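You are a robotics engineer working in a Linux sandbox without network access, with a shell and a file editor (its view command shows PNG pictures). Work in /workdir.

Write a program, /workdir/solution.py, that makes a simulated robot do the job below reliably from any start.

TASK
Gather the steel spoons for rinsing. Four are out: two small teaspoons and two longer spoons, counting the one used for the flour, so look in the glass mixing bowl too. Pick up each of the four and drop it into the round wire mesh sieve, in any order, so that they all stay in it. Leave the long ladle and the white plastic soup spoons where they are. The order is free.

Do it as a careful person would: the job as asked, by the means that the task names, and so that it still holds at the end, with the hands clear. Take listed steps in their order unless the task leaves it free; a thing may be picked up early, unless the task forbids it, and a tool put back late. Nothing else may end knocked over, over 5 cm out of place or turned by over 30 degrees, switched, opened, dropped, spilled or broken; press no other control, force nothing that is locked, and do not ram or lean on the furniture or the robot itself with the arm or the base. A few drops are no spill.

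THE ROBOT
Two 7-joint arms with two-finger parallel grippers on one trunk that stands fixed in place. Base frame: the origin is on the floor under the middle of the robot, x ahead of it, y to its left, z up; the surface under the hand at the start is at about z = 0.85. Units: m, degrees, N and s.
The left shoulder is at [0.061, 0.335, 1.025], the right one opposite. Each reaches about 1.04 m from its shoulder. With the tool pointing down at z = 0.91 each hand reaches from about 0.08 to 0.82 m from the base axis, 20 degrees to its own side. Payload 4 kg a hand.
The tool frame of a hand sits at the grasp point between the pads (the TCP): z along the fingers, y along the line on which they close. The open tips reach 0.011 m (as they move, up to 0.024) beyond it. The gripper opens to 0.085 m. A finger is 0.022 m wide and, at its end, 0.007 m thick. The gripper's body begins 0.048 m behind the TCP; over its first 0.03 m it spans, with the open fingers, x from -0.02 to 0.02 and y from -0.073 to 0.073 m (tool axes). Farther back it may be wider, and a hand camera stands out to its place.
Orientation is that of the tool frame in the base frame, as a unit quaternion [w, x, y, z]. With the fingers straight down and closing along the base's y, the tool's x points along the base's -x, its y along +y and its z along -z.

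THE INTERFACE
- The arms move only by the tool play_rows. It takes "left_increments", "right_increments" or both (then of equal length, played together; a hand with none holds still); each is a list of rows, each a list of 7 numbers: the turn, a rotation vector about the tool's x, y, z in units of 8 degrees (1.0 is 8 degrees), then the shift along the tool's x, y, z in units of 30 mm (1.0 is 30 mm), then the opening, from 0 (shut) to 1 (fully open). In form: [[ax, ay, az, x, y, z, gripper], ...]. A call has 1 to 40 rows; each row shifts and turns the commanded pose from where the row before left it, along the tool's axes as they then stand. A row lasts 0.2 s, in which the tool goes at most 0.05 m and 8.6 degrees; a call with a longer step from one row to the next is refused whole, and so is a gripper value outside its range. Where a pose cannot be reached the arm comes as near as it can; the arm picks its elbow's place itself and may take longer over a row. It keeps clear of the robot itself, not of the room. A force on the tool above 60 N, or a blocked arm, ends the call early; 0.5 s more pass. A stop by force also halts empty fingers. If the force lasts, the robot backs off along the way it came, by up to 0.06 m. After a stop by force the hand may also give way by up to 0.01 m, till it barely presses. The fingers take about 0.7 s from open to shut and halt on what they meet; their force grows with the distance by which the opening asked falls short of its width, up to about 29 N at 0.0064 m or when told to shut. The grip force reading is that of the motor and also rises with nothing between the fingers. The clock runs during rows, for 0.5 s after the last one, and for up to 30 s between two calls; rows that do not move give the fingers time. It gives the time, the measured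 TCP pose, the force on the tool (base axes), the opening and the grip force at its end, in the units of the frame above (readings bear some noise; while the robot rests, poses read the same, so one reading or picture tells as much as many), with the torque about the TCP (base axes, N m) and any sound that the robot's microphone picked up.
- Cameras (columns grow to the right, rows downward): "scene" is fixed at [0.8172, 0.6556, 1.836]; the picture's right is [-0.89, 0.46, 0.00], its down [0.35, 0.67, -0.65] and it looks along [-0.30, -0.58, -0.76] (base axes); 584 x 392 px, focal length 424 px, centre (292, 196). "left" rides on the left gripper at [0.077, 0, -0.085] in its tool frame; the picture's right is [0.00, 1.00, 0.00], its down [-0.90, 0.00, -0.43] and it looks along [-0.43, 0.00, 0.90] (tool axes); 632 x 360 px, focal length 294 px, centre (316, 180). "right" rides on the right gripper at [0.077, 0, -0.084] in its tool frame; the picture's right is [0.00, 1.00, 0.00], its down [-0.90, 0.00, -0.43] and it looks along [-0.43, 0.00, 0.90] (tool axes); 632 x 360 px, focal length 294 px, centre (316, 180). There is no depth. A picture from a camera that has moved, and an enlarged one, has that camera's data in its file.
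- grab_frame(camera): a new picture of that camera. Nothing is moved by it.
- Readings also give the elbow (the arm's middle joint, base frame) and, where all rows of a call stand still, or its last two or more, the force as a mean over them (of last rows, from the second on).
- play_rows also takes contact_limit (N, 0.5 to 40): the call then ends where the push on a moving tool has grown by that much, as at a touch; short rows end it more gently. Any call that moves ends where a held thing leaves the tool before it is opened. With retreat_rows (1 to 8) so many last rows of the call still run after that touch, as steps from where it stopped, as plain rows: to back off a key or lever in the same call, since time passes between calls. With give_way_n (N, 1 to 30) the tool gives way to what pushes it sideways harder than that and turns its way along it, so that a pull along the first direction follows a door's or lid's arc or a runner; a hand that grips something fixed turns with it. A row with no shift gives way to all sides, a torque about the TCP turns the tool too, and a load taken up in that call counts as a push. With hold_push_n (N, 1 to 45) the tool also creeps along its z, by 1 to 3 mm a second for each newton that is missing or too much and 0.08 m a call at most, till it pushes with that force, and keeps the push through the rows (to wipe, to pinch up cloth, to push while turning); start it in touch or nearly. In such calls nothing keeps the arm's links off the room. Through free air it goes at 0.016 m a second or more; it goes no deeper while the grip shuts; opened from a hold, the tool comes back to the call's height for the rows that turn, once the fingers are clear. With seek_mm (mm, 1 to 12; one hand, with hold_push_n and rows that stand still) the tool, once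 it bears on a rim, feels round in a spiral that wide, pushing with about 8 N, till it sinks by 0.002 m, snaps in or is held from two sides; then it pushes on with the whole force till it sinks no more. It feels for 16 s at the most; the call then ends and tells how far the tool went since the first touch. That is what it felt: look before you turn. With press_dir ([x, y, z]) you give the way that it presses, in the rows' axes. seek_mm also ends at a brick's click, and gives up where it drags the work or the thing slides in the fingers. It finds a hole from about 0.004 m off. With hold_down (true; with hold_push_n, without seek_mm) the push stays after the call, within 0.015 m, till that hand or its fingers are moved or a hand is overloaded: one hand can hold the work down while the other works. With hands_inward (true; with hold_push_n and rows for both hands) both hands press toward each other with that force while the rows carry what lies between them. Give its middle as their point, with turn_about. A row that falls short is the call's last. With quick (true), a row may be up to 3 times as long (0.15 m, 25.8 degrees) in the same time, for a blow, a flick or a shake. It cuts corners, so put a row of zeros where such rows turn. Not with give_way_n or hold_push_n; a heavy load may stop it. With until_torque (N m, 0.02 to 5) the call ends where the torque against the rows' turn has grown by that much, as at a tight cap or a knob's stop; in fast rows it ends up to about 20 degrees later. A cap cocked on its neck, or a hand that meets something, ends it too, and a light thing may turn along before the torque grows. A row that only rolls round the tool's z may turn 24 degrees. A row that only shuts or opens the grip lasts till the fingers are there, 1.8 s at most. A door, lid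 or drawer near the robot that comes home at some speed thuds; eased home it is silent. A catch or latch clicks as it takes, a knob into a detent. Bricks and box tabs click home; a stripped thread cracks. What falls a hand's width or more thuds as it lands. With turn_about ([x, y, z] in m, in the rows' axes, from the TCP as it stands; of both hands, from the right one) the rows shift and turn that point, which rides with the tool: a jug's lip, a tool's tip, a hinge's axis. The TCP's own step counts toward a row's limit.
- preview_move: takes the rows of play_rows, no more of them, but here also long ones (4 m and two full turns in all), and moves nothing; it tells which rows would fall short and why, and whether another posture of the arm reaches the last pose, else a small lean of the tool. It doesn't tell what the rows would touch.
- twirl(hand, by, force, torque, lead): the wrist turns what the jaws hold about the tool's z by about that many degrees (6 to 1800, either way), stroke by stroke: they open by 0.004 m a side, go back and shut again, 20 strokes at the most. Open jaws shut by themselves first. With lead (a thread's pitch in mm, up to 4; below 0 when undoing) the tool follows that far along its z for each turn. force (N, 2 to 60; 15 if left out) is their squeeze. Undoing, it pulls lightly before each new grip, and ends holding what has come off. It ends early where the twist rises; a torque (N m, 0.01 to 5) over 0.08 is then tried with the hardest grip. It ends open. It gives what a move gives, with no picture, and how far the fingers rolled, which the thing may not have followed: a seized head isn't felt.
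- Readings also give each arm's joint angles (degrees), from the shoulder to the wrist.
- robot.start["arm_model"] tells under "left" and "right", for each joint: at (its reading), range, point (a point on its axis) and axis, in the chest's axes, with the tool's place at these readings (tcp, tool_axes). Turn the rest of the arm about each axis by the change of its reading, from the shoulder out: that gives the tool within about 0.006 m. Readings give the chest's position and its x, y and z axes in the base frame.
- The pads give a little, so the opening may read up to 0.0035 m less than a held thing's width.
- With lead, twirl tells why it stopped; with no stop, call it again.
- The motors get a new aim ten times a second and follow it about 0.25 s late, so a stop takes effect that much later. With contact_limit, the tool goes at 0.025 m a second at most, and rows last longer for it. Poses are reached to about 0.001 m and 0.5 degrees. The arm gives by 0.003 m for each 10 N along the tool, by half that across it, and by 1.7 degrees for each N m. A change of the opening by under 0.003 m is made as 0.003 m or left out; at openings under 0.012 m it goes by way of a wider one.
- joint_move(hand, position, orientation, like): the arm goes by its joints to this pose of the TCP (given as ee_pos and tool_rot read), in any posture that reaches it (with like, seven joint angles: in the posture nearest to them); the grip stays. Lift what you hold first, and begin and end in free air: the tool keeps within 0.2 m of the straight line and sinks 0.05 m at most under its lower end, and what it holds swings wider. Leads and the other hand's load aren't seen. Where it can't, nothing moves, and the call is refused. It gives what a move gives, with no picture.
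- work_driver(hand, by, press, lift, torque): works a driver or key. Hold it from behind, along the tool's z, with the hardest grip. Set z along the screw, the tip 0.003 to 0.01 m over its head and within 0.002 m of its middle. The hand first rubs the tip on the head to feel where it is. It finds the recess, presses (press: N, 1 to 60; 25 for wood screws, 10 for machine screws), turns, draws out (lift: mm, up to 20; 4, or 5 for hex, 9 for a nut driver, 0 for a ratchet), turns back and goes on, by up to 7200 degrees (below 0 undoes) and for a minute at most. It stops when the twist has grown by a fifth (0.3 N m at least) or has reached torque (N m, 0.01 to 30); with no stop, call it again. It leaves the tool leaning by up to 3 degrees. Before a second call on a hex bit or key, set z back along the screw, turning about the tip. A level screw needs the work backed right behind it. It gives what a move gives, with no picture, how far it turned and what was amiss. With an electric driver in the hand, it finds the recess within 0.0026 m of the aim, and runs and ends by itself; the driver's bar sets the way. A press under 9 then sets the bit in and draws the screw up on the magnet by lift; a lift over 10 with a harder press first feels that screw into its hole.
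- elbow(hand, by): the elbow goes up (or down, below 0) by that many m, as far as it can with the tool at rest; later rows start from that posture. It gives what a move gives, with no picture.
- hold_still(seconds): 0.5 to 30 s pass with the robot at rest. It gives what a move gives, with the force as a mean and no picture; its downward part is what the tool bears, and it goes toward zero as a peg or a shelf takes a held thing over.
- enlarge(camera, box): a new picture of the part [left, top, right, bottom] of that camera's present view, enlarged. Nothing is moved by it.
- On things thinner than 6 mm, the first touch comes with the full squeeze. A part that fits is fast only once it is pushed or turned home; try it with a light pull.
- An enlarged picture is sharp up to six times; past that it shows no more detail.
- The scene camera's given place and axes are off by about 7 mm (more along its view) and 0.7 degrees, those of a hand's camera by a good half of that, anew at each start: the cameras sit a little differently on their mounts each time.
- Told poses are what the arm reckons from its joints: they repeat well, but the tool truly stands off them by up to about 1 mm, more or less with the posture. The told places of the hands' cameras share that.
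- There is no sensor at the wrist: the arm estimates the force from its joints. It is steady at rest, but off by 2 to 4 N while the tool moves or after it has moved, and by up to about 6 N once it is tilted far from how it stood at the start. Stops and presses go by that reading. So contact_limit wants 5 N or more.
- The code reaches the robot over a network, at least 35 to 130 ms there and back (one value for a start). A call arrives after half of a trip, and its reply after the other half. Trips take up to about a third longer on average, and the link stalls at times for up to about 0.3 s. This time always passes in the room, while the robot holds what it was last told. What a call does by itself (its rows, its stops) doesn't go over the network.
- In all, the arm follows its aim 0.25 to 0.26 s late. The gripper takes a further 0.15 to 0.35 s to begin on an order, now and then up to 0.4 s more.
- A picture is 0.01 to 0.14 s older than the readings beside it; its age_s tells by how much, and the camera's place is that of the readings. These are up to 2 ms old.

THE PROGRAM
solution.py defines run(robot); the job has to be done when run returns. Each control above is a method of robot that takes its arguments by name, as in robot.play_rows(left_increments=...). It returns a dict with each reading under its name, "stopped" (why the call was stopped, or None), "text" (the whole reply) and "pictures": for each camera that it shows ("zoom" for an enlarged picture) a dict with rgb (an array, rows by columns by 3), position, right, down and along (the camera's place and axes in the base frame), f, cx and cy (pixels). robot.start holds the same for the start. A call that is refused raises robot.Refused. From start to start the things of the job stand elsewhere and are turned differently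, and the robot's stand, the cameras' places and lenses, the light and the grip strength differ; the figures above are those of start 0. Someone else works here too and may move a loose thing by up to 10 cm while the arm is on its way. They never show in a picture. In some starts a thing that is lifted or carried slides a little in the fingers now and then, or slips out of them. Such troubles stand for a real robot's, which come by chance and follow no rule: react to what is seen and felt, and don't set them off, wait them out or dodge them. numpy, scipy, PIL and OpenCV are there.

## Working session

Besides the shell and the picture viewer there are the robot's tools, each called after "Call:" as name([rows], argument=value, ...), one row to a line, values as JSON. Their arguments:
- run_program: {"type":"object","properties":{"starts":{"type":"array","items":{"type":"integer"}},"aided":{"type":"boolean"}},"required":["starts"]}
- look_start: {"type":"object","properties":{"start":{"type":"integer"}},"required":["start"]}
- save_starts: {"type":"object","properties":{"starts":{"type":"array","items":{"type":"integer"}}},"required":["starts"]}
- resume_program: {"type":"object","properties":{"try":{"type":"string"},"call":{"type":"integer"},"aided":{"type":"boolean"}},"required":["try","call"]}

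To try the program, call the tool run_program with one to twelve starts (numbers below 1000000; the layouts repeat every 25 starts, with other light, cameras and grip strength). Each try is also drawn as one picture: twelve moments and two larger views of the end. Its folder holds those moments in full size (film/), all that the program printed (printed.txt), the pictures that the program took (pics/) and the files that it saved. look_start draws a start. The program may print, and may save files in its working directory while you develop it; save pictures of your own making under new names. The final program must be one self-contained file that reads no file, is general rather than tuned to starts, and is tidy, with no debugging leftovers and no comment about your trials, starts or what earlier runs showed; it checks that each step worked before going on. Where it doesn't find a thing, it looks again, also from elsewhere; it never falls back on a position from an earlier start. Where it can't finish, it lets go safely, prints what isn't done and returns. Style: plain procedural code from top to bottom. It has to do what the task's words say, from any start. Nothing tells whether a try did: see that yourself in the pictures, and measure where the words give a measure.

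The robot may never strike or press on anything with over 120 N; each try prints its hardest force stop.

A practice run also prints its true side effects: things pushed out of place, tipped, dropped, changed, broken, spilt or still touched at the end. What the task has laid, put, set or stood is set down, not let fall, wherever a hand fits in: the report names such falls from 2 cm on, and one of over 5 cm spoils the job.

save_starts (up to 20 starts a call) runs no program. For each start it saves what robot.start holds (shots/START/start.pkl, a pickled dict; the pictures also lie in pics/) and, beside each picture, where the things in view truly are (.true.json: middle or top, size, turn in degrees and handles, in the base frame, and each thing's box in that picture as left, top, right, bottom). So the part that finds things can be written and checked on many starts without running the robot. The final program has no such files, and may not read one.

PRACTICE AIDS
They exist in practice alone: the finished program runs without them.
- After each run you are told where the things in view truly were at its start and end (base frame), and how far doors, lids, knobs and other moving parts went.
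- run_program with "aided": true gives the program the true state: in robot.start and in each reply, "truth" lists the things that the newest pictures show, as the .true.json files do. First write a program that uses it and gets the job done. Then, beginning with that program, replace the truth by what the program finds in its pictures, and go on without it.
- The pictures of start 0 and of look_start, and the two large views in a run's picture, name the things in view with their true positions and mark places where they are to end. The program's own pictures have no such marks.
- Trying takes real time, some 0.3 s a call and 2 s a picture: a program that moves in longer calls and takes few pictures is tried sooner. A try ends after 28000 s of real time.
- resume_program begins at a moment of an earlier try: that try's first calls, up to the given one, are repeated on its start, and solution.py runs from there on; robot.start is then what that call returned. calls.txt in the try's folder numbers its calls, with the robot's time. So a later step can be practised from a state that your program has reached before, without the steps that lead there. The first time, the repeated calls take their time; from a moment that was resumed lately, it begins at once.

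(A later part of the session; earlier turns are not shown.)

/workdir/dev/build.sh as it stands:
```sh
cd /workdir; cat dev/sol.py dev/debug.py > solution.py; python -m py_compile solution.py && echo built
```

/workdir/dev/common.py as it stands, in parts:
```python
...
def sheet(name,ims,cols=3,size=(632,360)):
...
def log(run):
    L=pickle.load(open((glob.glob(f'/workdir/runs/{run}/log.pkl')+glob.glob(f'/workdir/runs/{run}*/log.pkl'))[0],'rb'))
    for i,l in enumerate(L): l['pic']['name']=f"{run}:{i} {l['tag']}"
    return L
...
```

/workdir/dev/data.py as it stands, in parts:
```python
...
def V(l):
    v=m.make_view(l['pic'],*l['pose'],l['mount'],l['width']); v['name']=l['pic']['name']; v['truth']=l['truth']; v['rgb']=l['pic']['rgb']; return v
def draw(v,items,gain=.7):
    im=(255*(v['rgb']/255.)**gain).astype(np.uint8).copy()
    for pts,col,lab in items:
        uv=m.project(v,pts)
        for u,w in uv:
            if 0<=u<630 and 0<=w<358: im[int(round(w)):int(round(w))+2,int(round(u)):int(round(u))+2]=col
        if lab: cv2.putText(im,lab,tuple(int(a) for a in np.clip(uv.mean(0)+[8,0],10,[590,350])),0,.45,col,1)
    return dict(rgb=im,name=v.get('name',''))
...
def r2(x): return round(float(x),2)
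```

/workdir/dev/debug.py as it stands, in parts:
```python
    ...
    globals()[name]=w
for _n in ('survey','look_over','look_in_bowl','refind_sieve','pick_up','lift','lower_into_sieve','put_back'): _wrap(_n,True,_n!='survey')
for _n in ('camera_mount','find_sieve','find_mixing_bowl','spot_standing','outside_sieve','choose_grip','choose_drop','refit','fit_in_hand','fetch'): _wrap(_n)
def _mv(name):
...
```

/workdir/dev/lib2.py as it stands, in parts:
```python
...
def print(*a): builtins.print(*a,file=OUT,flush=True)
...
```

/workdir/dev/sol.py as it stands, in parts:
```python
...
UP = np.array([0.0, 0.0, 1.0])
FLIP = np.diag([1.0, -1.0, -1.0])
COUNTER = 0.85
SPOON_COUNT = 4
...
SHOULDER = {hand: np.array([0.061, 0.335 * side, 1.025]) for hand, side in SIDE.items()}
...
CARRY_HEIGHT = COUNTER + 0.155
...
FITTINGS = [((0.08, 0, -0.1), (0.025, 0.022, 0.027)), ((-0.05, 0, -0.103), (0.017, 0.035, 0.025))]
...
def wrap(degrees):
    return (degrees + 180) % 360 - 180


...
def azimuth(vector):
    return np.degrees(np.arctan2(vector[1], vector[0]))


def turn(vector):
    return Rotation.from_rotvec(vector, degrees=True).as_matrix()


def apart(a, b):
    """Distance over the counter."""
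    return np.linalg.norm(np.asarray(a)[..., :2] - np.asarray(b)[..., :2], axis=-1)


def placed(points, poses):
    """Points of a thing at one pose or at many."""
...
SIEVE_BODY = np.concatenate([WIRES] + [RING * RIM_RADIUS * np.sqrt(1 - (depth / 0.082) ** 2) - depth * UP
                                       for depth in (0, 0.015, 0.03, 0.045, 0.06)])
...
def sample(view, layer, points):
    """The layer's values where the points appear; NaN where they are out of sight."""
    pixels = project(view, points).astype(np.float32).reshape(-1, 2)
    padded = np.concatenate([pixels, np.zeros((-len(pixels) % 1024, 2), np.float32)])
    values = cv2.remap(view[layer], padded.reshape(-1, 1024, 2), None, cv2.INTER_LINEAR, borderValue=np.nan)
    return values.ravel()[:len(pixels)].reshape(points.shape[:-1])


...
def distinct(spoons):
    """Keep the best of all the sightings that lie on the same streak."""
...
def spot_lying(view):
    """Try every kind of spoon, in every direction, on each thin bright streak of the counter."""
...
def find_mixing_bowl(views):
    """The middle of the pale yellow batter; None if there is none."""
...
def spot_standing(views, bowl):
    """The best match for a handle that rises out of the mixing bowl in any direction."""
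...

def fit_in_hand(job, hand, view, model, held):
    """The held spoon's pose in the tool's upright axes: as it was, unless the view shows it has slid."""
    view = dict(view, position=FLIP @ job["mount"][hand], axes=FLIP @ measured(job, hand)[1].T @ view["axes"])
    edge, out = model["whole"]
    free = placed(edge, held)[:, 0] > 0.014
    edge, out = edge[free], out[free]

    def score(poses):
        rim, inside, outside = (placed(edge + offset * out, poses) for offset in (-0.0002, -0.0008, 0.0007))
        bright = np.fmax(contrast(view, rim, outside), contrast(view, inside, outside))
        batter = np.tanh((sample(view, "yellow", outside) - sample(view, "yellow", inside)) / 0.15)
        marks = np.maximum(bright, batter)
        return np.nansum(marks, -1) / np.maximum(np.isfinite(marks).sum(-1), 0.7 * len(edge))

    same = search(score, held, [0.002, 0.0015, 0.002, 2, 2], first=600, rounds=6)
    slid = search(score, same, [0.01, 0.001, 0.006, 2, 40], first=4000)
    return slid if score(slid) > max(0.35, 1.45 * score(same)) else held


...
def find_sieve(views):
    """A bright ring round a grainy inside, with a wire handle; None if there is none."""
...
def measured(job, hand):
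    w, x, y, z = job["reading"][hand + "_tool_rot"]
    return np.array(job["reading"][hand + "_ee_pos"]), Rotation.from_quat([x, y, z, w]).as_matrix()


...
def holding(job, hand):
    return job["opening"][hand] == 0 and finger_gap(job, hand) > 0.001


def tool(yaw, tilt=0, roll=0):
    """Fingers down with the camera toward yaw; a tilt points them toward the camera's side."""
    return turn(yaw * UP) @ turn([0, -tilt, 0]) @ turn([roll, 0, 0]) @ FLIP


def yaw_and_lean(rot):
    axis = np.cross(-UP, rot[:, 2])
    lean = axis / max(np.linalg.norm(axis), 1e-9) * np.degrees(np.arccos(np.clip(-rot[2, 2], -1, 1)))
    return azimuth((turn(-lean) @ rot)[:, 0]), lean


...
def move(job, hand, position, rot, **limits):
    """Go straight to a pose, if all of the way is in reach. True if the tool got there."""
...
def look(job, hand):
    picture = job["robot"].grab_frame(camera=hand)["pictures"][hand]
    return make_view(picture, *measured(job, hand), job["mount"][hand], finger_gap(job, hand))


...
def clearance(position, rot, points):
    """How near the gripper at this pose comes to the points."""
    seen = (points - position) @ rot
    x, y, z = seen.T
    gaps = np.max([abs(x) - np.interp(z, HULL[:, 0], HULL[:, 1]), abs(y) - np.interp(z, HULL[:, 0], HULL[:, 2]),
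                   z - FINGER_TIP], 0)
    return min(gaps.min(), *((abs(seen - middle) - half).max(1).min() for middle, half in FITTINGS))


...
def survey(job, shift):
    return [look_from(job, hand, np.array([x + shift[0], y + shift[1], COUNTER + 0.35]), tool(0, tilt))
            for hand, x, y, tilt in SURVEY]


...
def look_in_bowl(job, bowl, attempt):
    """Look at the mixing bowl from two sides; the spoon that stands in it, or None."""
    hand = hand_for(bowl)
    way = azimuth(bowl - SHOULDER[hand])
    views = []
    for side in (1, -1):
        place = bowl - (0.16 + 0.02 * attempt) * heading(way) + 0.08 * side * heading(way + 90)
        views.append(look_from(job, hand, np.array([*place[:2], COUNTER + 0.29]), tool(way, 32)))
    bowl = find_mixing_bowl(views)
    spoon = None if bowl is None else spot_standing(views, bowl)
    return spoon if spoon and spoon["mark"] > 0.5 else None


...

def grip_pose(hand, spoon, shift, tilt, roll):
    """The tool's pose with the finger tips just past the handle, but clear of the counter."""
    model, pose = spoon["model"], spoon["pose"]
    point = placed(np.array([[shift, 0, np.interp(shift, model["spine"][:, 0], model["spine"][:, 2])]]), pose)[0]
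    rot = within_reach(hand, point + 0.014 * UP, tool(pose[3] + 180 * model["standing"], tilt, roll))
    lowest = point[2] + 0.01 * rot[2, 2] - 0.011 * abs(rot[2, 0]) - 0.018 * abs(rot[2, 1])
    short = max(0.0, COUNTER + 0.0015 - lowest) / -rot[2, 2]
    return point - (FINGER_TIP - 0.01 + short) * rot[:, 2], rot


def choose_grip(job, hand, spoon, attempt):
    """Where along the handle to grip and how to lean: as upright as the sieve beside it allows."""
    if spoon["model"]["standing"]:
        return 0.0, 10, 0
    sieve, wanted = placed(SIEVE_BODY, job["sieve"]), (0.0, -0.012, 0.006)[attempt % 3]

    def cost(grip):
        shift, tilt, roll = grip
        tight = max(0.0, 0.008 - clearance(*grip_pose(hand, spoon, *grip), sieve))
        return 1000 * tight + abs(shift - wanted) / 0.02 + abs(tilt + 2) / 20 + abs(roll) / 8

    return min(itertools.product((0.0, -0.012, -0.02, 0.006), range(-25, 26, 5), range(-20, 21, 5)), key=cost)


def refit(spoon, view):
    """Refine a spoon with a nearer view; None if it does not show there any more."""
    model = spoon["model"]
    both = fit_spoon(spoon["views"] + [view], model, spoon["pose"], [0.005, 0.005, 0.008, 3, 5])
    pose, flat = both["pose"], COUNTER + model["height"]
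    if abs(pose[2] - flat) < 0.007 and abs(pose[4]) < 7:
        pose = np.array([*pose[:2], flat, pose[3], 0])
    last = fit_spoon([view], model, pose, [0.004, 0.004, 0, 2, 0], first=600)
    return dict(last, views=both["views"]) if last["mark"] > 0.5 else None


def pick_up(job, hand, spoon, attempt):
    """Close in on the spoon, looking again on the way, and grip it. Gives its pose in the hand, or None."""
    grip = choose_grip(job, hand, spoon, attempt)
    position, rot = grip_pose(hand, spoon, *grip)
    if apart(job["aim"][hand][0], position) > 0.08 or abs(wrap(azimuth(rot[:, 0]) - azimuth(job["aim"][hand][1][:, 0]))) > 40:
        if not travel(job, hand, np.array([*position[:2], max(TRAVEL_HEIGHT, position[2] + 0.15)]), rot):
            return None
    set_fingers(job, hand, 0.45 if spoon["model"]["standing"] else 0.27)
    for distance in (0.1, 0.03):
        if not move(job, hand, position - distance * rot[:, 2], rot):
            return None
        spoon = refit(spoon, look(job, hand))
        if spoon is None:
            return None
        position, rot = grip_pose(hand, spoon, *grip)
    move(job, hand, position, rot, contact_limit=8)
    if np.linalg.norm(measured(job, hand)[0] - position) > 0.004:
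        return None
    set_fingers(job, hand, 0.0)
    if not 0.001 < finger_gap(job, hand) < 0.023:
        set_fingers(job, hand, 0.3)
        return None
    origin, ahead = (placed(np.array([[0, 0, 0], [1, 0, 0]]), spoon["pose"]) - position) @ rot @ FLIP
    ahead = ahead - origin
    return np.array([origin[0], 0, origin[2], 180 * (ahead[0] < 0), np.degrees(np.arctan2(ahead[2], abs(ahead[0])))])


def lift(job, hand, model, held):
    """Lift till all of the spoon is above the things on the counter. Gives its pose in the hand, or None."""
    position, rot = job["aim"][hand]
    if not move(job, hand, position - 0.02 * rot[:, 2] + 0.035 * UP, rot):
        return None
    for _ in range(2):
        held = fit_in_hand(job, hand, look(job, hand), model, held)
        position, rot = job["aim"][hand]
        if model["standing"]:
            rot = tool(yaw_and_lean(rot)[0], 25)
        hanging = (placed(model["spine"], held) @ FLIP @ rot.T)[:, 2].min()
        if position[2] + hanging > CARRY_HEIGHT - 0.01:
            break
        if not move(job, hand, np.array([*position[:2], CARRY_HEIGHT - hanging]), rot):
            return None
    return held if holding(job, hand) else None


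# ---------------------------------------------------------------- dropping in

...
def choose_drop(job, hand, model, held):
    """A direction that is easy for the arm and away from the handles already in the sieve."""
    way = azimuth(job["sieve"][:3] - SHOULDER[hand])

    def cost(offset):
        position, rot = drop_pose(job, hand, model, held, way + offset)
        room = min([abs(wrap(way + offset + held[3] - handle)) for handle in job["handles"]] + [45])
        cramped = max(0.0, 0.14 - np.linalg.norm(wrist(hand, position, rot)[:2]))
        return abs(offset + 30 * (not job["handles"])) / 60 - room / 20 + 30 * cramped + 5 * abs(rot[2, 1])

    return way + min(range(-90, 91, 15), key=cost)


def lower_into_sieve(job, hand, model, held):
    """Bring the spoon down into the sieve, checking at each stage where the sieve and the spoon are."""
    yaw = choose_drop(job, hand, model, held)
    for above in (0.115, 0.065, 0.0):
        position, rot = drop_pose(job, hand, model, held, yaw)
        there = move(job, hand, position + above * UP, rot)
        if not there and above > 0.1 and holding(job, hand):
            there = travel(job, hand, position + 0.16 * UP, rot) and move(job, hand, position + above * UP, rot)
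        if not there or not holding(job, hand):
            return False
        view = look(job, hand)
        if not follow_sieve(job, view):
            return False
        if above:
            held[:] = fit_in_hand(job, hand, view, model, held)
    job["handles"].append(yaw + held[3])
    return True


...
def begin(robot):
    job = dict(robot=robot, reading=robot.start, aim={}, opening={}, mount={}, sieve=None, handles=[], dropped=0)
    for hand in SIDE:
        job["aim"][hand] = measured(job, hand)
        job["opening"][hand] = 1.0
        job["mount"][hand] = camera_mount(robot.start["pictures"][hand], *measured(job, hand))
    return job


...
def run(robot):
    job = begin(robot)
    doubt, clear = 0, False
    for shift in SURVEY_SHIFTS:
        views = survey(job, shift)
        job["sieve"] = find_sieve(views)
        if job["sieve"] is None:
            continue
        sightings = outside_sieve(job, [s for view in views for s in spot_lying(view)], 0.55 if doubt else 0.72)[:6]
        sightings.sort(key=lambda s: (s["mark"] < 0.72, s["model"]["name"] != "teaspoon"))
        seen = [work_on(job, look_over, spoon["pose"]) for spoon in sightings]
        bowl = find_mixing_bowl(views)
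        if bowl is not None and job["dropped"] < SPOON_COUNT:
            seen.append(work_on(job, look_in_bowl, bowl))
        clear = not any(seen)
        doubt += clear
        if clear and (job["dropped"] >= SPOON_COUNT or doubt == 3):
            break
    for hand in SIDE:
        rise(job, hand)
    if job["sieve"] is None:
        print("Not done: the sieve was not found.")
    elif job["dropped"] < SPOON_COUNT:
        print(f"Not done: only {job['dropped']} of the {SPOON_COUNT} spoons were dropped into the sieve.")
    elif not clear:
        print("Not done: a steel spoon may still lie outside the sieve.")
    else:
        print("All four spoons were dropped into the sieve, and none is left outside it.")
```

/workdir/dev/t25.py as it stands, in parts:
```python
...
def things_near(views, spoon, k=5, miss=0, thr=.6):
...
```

View /workdir/out/a.png

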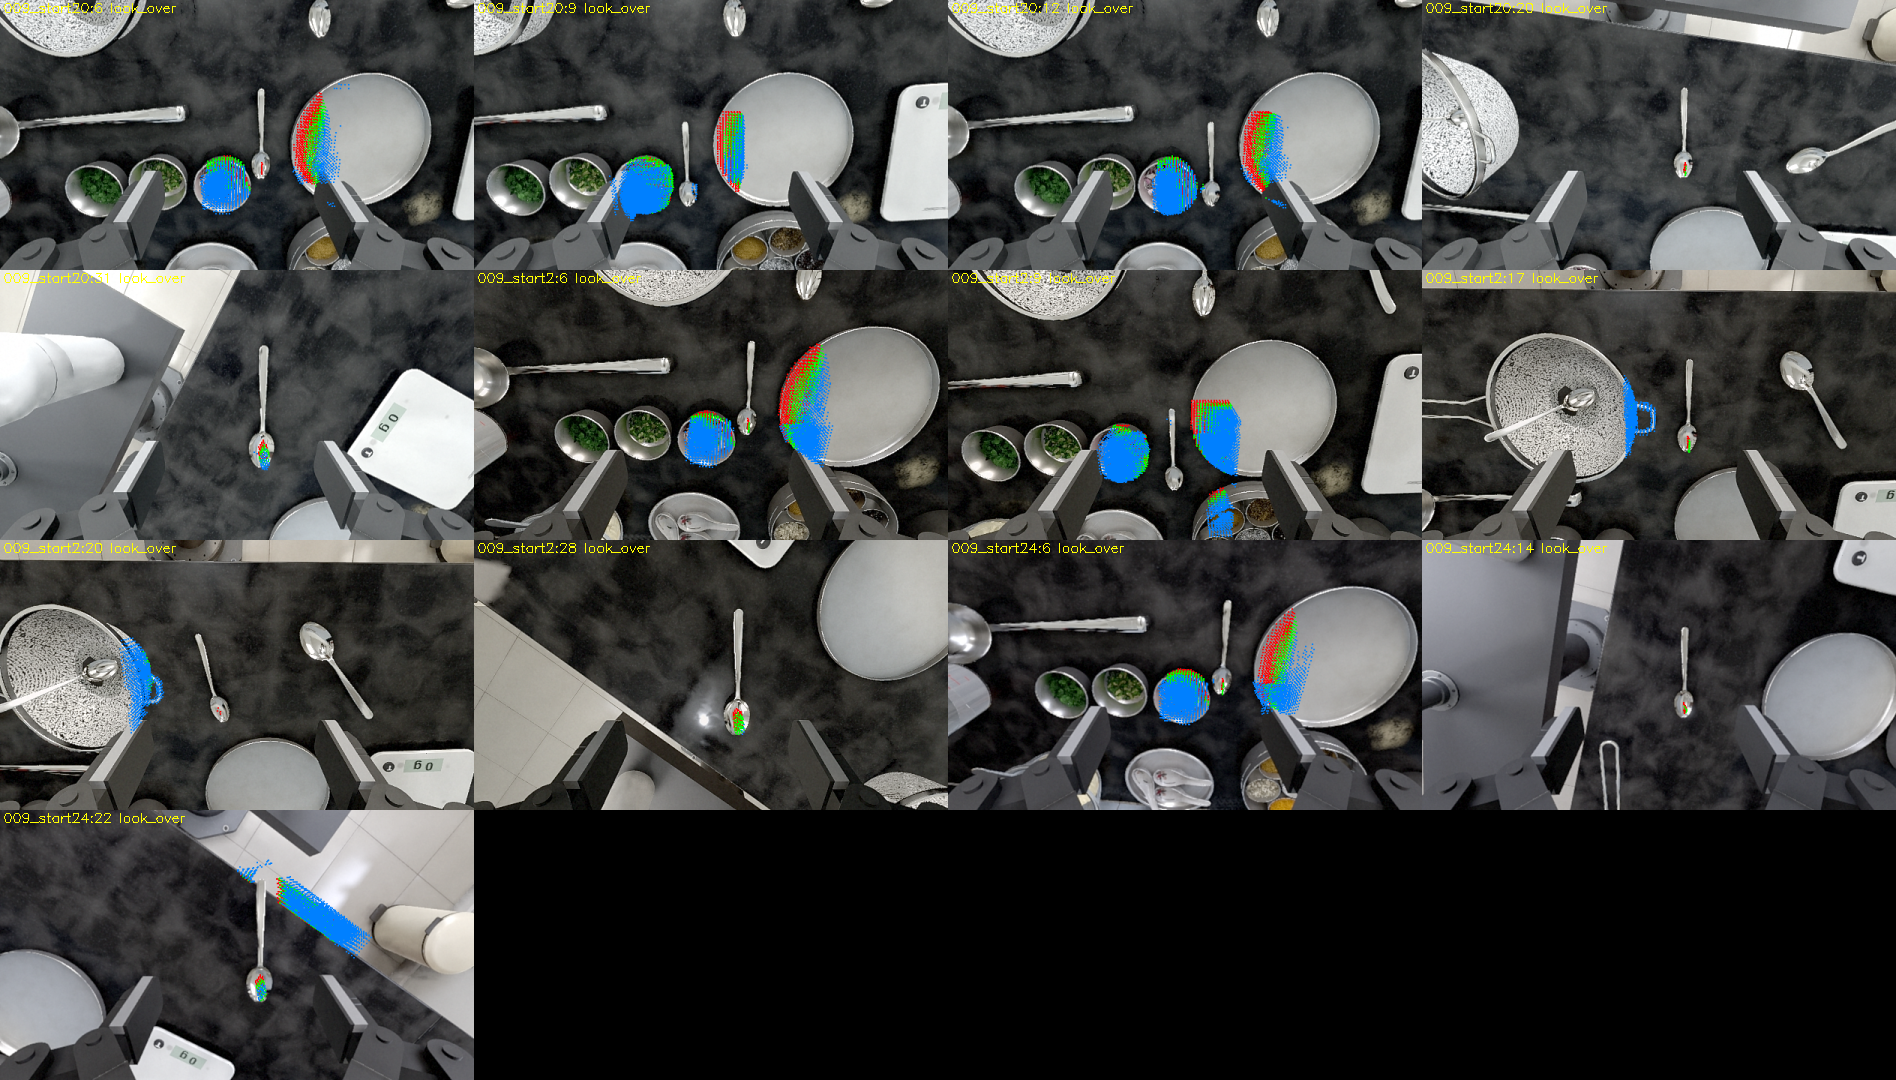

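```bash
cd /workdir/dev; cp sol.py sol_v1.py; python - <<'EOF'
s=open('sol.py').read()
def rep(a,b,n=1):
    global s
    assert s.count(a)==n,(a,s.count(a)); s=s.replace(a,b)

# ---- things near a spoon
rep('''def fit_in_hand(job, hand, view, model, held):
    """The held spoon's pose in the tool's upright axes: as it was, unless the view shows it has slid."""
    view = dict(view, position=FLIP @ job["mount"][hand], axes=FLIP @ measured(job, hand)[1].T @ view["axes"])
''','''def things_near(views, spoon):
    """Points a little above the counter round a spoon that look bright from every side."""
    model, pose, span = spoon["model"], spoon["pose"], np.arange(-0.07, 0.071, 0.004)
    points = np.stack(np.meshgrid(span, span, np.arange(0.014, 0.04, 0.006)), -1).reshape(-1, 3) + [*pose[:2], COUNTER]
    own = placed(np.concatenate([model["whole"][0], model["spine"]]), pose)
    points = points[apart(points[:, None], own).min(1) > 0.012]
    light = np.array([sample(view, "peak", points) - np.nanpercentile(view["light"], 35) for view in views])
    return points[~(light < 0.5).any(0) & (np.isfinite(light).sum(0) >= 3)]


def from_hand(job, hand, view):
    """The view in the tool's upright axes."""
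    return dict(view, position=FLIP @ job["mount"][hand], axes=FLIP @ measured(job, hand)[1].T @ view["axes"])


def flour_load(view, model, held):
    """The share of the held spoon's bowl that is covered with flour."""
    rim = model["whole"][0][model["whole"][0][:, 0] < model["spine"][0, 0] + 0.045]
    yellow = sample(view, "yellow", placed(np.concatenate([rim * [1, k, 1] for k in (0.15, 0.45, 0.75)]), held))
    return (yellow > 0.08).sum() / max(1, np.isfinite(yellow).sum())


def fit_in_hand(view, model, held):
    """The held spoon's pose in the tool's upright axes: as it was, unless the view shows it has slid."""
''')
rep('''    return min(gaps.min(), *((abs(seen - middle) - half).max(1).min() for middle, half in FITTINGS))''',
    '''    return np.min([gaps] + [(abs(seen - middle) - half).max(1) for middle, half in FITTINGS], initial=1.0)''')
a=s.index('def choose_grip'); b=s.index('def refit')
s=s[:a]+'''def choose_grip(job, hand, spoon, attempt):
    """Where along the handle to grip and how to lean: as upright as the things beside it allow."""
    model, wanted = spoon["model"], (0.0, 0.01, -0.01)[attempt % 3]
    if model["standing"]:
        return 0.0, 17, 0
    sieve, others = placed(SIEVE_BODY, job["sieve"]), things_near(job["views"] + spoon["views"], spoon)

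    def cost(grip):
        shift, tilt, roll = grip
        position, rot = grip_pose(hand, spoon, *grip)
        bite = handle_point(spoon, shift)[2] - COUNTER - 0.018 * abs(rot[2, 1])
        lacking = np.array([0.008 - clearance(position, rot, sieve), 0.004 - clearance(position, rot, others),
                            0.0045 - bite]).clip(0)
        return lacking @ [1000, 400, 1000] + abs(shift - wanted) / 0.02 + abs(tilt + 2) / 20 + abs(roll) / 8

    return min(itertools.product((0.0, -0.01, -0.02, 0.01, 0.02), range(-25, 26, 5), range(-20, 21, 5)), key=cost)


'''+s[b:]
rep('''def grip_pose(hand, spoon, shift, tilt, roll):
    """The tool's pose with the finger tips just past the handle, but clear of the counter."""
    model, pose = spoon["model"], spoon["pose"]
    point = placed(np.array([[shift, 0, np.interp(shift, model["spine"][:, 0], model["spine"][:, 2])]]), pose)[0]
''','''def handle_point(spoon, shift):
    spine = spoon["model"]["spine"]
    return placed(np.array([[shift, 0, np.interp(shift, spine[:, 0], spine[:, 2])]]), spoon["pose"])[0]


def grip_pose(hand, spoon, shift, tilt, roll):
    """The tool's pose with the finger tips just past the handle, but clear of the counter."""
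    model, pose, point = spoon["model"], spoon["pose"], handle_point(spoon, shift)
''')
rep('''    if apart(job["aim"][hand][0], position) > 0.08 or abs(wrap(azimuth(rot[:, 0]) - azimuth(job["aim"][hand][1][:, 0]))) > 40:
''','''    here, here_rot = job["aim"][hand]
    if apart(here, position) > 0.08 or abs(wrap(azimuth(rot[:, 0]) - azimuth(here_rot[:, 0]))) > 40:
''')
# ---- tipping off
a=s.index('def lift(job'); b=s.index('# ---------------------------------------------------------------- dropping in')
s=s[:a]+'''def tip_off(job, hand, model, held):
    """Turn the spoon over above the middle of the mixing bowl, so that its flour stays there, and back."""
    tip = FLIP @ placed(model["spine"][:1], held)[0]
    way = azimuth(job["bowl"] - SHOULDER[hand])
    yaw, lean = yaw_and_lean(job["aim"][hand][1])
    spin = np.copysign(165, wrap(yaw - way)) - wrap(yaw - way)
    sway = yaw_and_lean(tool(way, 50))[1] - lean
    for share in (0, 0.25, 0.5, 0.75, 1, 0.75, 0.5, 0.25, 0):
        rot = turn(lean + sway * share) @ tool(yaw + spin * share)
        if not move(job, hand, job["bowl"] + 0.05 * UP - rot @ tip, rot) and not holding(job, hand):
            break


def lift(job, hand, model, held):
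    """Lift till all of the spoon is above the things on the counter. Gives its pose in the hand, or None."""
    position, rot = job["aim"][hand]
    if not move(job, hand, position - 0.02 * rot[:, 2] + 0.035 * UP, rot):
        return None
    for _ in range(3):
        view = from_hand(job, hand, look(job, hand))
        held = fit_in_hand(view, model, held)
        if model["standing"] and flour_load(view, model, held) > 0.3:
            tip_off(job, hand, model, held)
        position, rot = job["aim"][hand]
        if model["standing"]:
            rot = tool(yaw_and_lean(rot)[0], 25)
        hanging = (placed(model["spine"], held) @ FLIP @ rot.T)[:, 2].min()
        if position[2] + hanging > CARRY_HEIGHT - 0.01 or not holding(job, hand):
            break
        if not move(job, hand, np.array([*position[:2], CARRY_HEIGHT - hanging]), rot):
            return None
    return held if holding(job, hand) else None


'''+s[b:]
rep('held[:] = fit_in_hand(job, hand, view, model, held)','held[:] = fit_in_hand(from_hand(job, hand, view), model, held)')
rep('''    bowl = find_mixing_bowl(views)
    spoon = None if bowl is None else spot_standing(views, bowl)
''','''    job["bowl"] = find_mixing_bowl(views)
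    spoon = None if job["bowl"] is None else spot_standing(views, job["bowl"])
''')
# ---- drop direction
rep('''    """A direction that is easy for the arm and away from the handles already in the sieve."""''',
    '''    """A direction that is easy for the arm and away from the other handles, most of all the sieve's own."""''')
rep('''        return abs(offset + 30 * (not job["handles"])) / 60 - room / 20 + 30 * cramped + 5 * abs(rot[2, 1])
''','''        tipping = max(0.0, 80 - abs(wrap(way + offset + held[3] - job["sieve"][3])))
        return abs(offset) / 60 - room / 20 + tipping / 20 + 30 * cramped + 5 * abs(rot[2, 1])
''')
# ---- run
rep('''        views = survey(job, shift)
''','''        views = job["views"] = survey(job, shift)
''')
rep('''        if bowl is not None and job["dropped"] < SPOON_COUNT:
''','''        if bowl is not None:
''')
rep('''    job = dict(robot=robot, reading=robot.start, aim={}, opening={}, mount={}, sieve=None, handles=[], dropped=0)
''','''    job = dict(robot=robot, reading=robot.start, aim={}, opening={}, mount={}, views=[], sieve=None, bowl=None,
               handles=[], dropped=0)
''')
open('sol.py','w').write(s)
d=open('debug.py').read()
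d=d.replace("'put_back')","'put_back','tip_off')").replace("'fit_in_hand','fetch'","'fit_in_hand','flour_load','fetch'")
open('debug.py','w').write(d)
EOF
cat > t26.py <<'EOF'
from data import *
ims=[]
for run in ('009_start20','009_start2','009_start24'):
    L=log(run); views=[V(L[i]) for i in range(6)]
    sieve=m.find_sieve(views)
    for i,l in enumerate(L):
        if l['tag']!='look_over': continue
        v=V(l); S=[s for s in m.distinct(m.spot_lying(v)) if s['mark']>.8]
        if not S: continue
        s=min(S,key=lambda s:m.apart(s['pose'],l['pose'][0]))
        P=m.things_near(views+[v],s); job=dict(views=views,sieve=sieve)
        t=time.time(); G=[m.choose_grip(job,'left',s,a) for a in range(3)]; t=(time.time()-t)/3
        print(run,i,s['pose'][:2].round(3),len(P),G,[round(1000*m.clearance(*m.grip_pose('left',s,*g),P)) for g in G],r2(t))
        if len(ims)<3:
            P=np.concatenate([m.things_near(views+[v],dict(s,pose=s['pose']+[0,dy,0,0,0])) for dy in (0,-.1,-.2,-.3)])
            ims.append(draw(v,[(P[P[:,2]>.885],(255,0,0),'')]))
sheet('a',ims,3)
EOF
python t26.py
```

```text
009_start20 6 [0.573 0.109] 789 [(0.0, 0, 0), (0.01, 0, 0), (-0.01, 0, 0)] [22, 28, 12] 0.2
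009_start20 9 [0.624 0.112] 1531 [(0.02, -10, 0), (0.02, -10, 0), (0.02, -10, 0)] [3, 3, 3] 0.38
009_start20 12 [0.624 0.112] 1425 [(0.01, 0, 0), (0.01, 0, 0), (0.01, 0, 0)] [5, 5, 5] 0.25
009_start20 20 [0.366 0.176] 0 [(0.0, 0, 0), (0.01, 0, 0), (-0.01, 0, 0)] [1000, 1000, 1000] 0.23
009_start20 31 [0.351 0.434] 0 [(0.0, 0, 0), (0.01, 0, 0), (-0.01, 0, 0)] [1000, 1000, 1000] 0.23
009_start2 6 [0.621 0.111] 1118 [(0.0, 0, 0), (0.01, 0, 0), (-0.01, 0, 0)] [20, 20, 16] 0.33
009_start2 9 [0.703 0.128] 1636 [(0.0, 0, 0), (0.01, 0, 0), (-0.01, 0, 0)] [4, 4, 8] 0.32
009_start2 17 [0.434 0.17 ] 0 [(-0.01, 25, 0), (0.02, -25, 0), (-0.01, 25, 0)] [1000, 1000, 1000] 0.15
009_start2 20 [0.436 0.166] 0 [(0.0, 20, 0), (0.01, 25, 0), (-0.01, 15, 0)] [1000, 1000, 1000] 0.22
009_start2 28 [0.439 0.362] 0 [(0.0, 0, 0), (0.01, 0, 0), (-0.01, 0, 0)] [1000, 1000, 1000] 0.22
009_start24 6 [0.623 0.058] 840 [(0.0, 0, 0), (0.01, 0, 0), (-0.01, 0, 0)] [22, 26, 13] 0.27
009_start24 14 [0.408 0.198] 0 [(0.0, 0, 0), (0.01, 0, 0), (-0.01, 0, 0)] [1000, 1000, 1000] 0.19
009_start24 22 [0.343 0.436] 476 [(0.0, 0, 0), (0.01, 0, 0), (-0.01, 0, 0)] [24, 18, 29] 0.21
```

View /workdir/out/a.png

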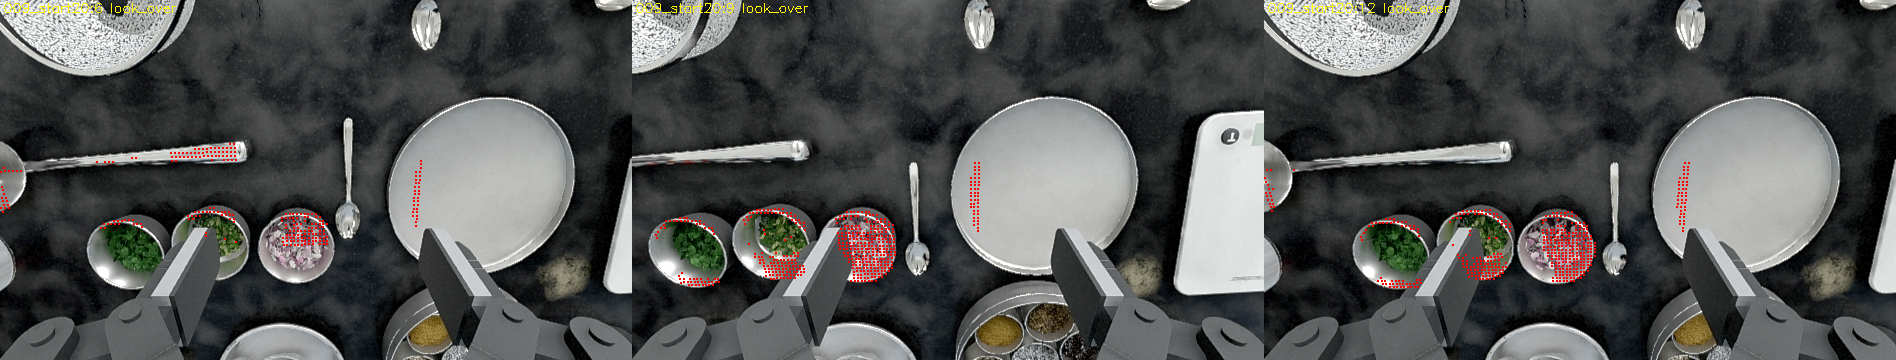

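```bash
cd /workdir; sh dev/build.sh
```

```text
built
```

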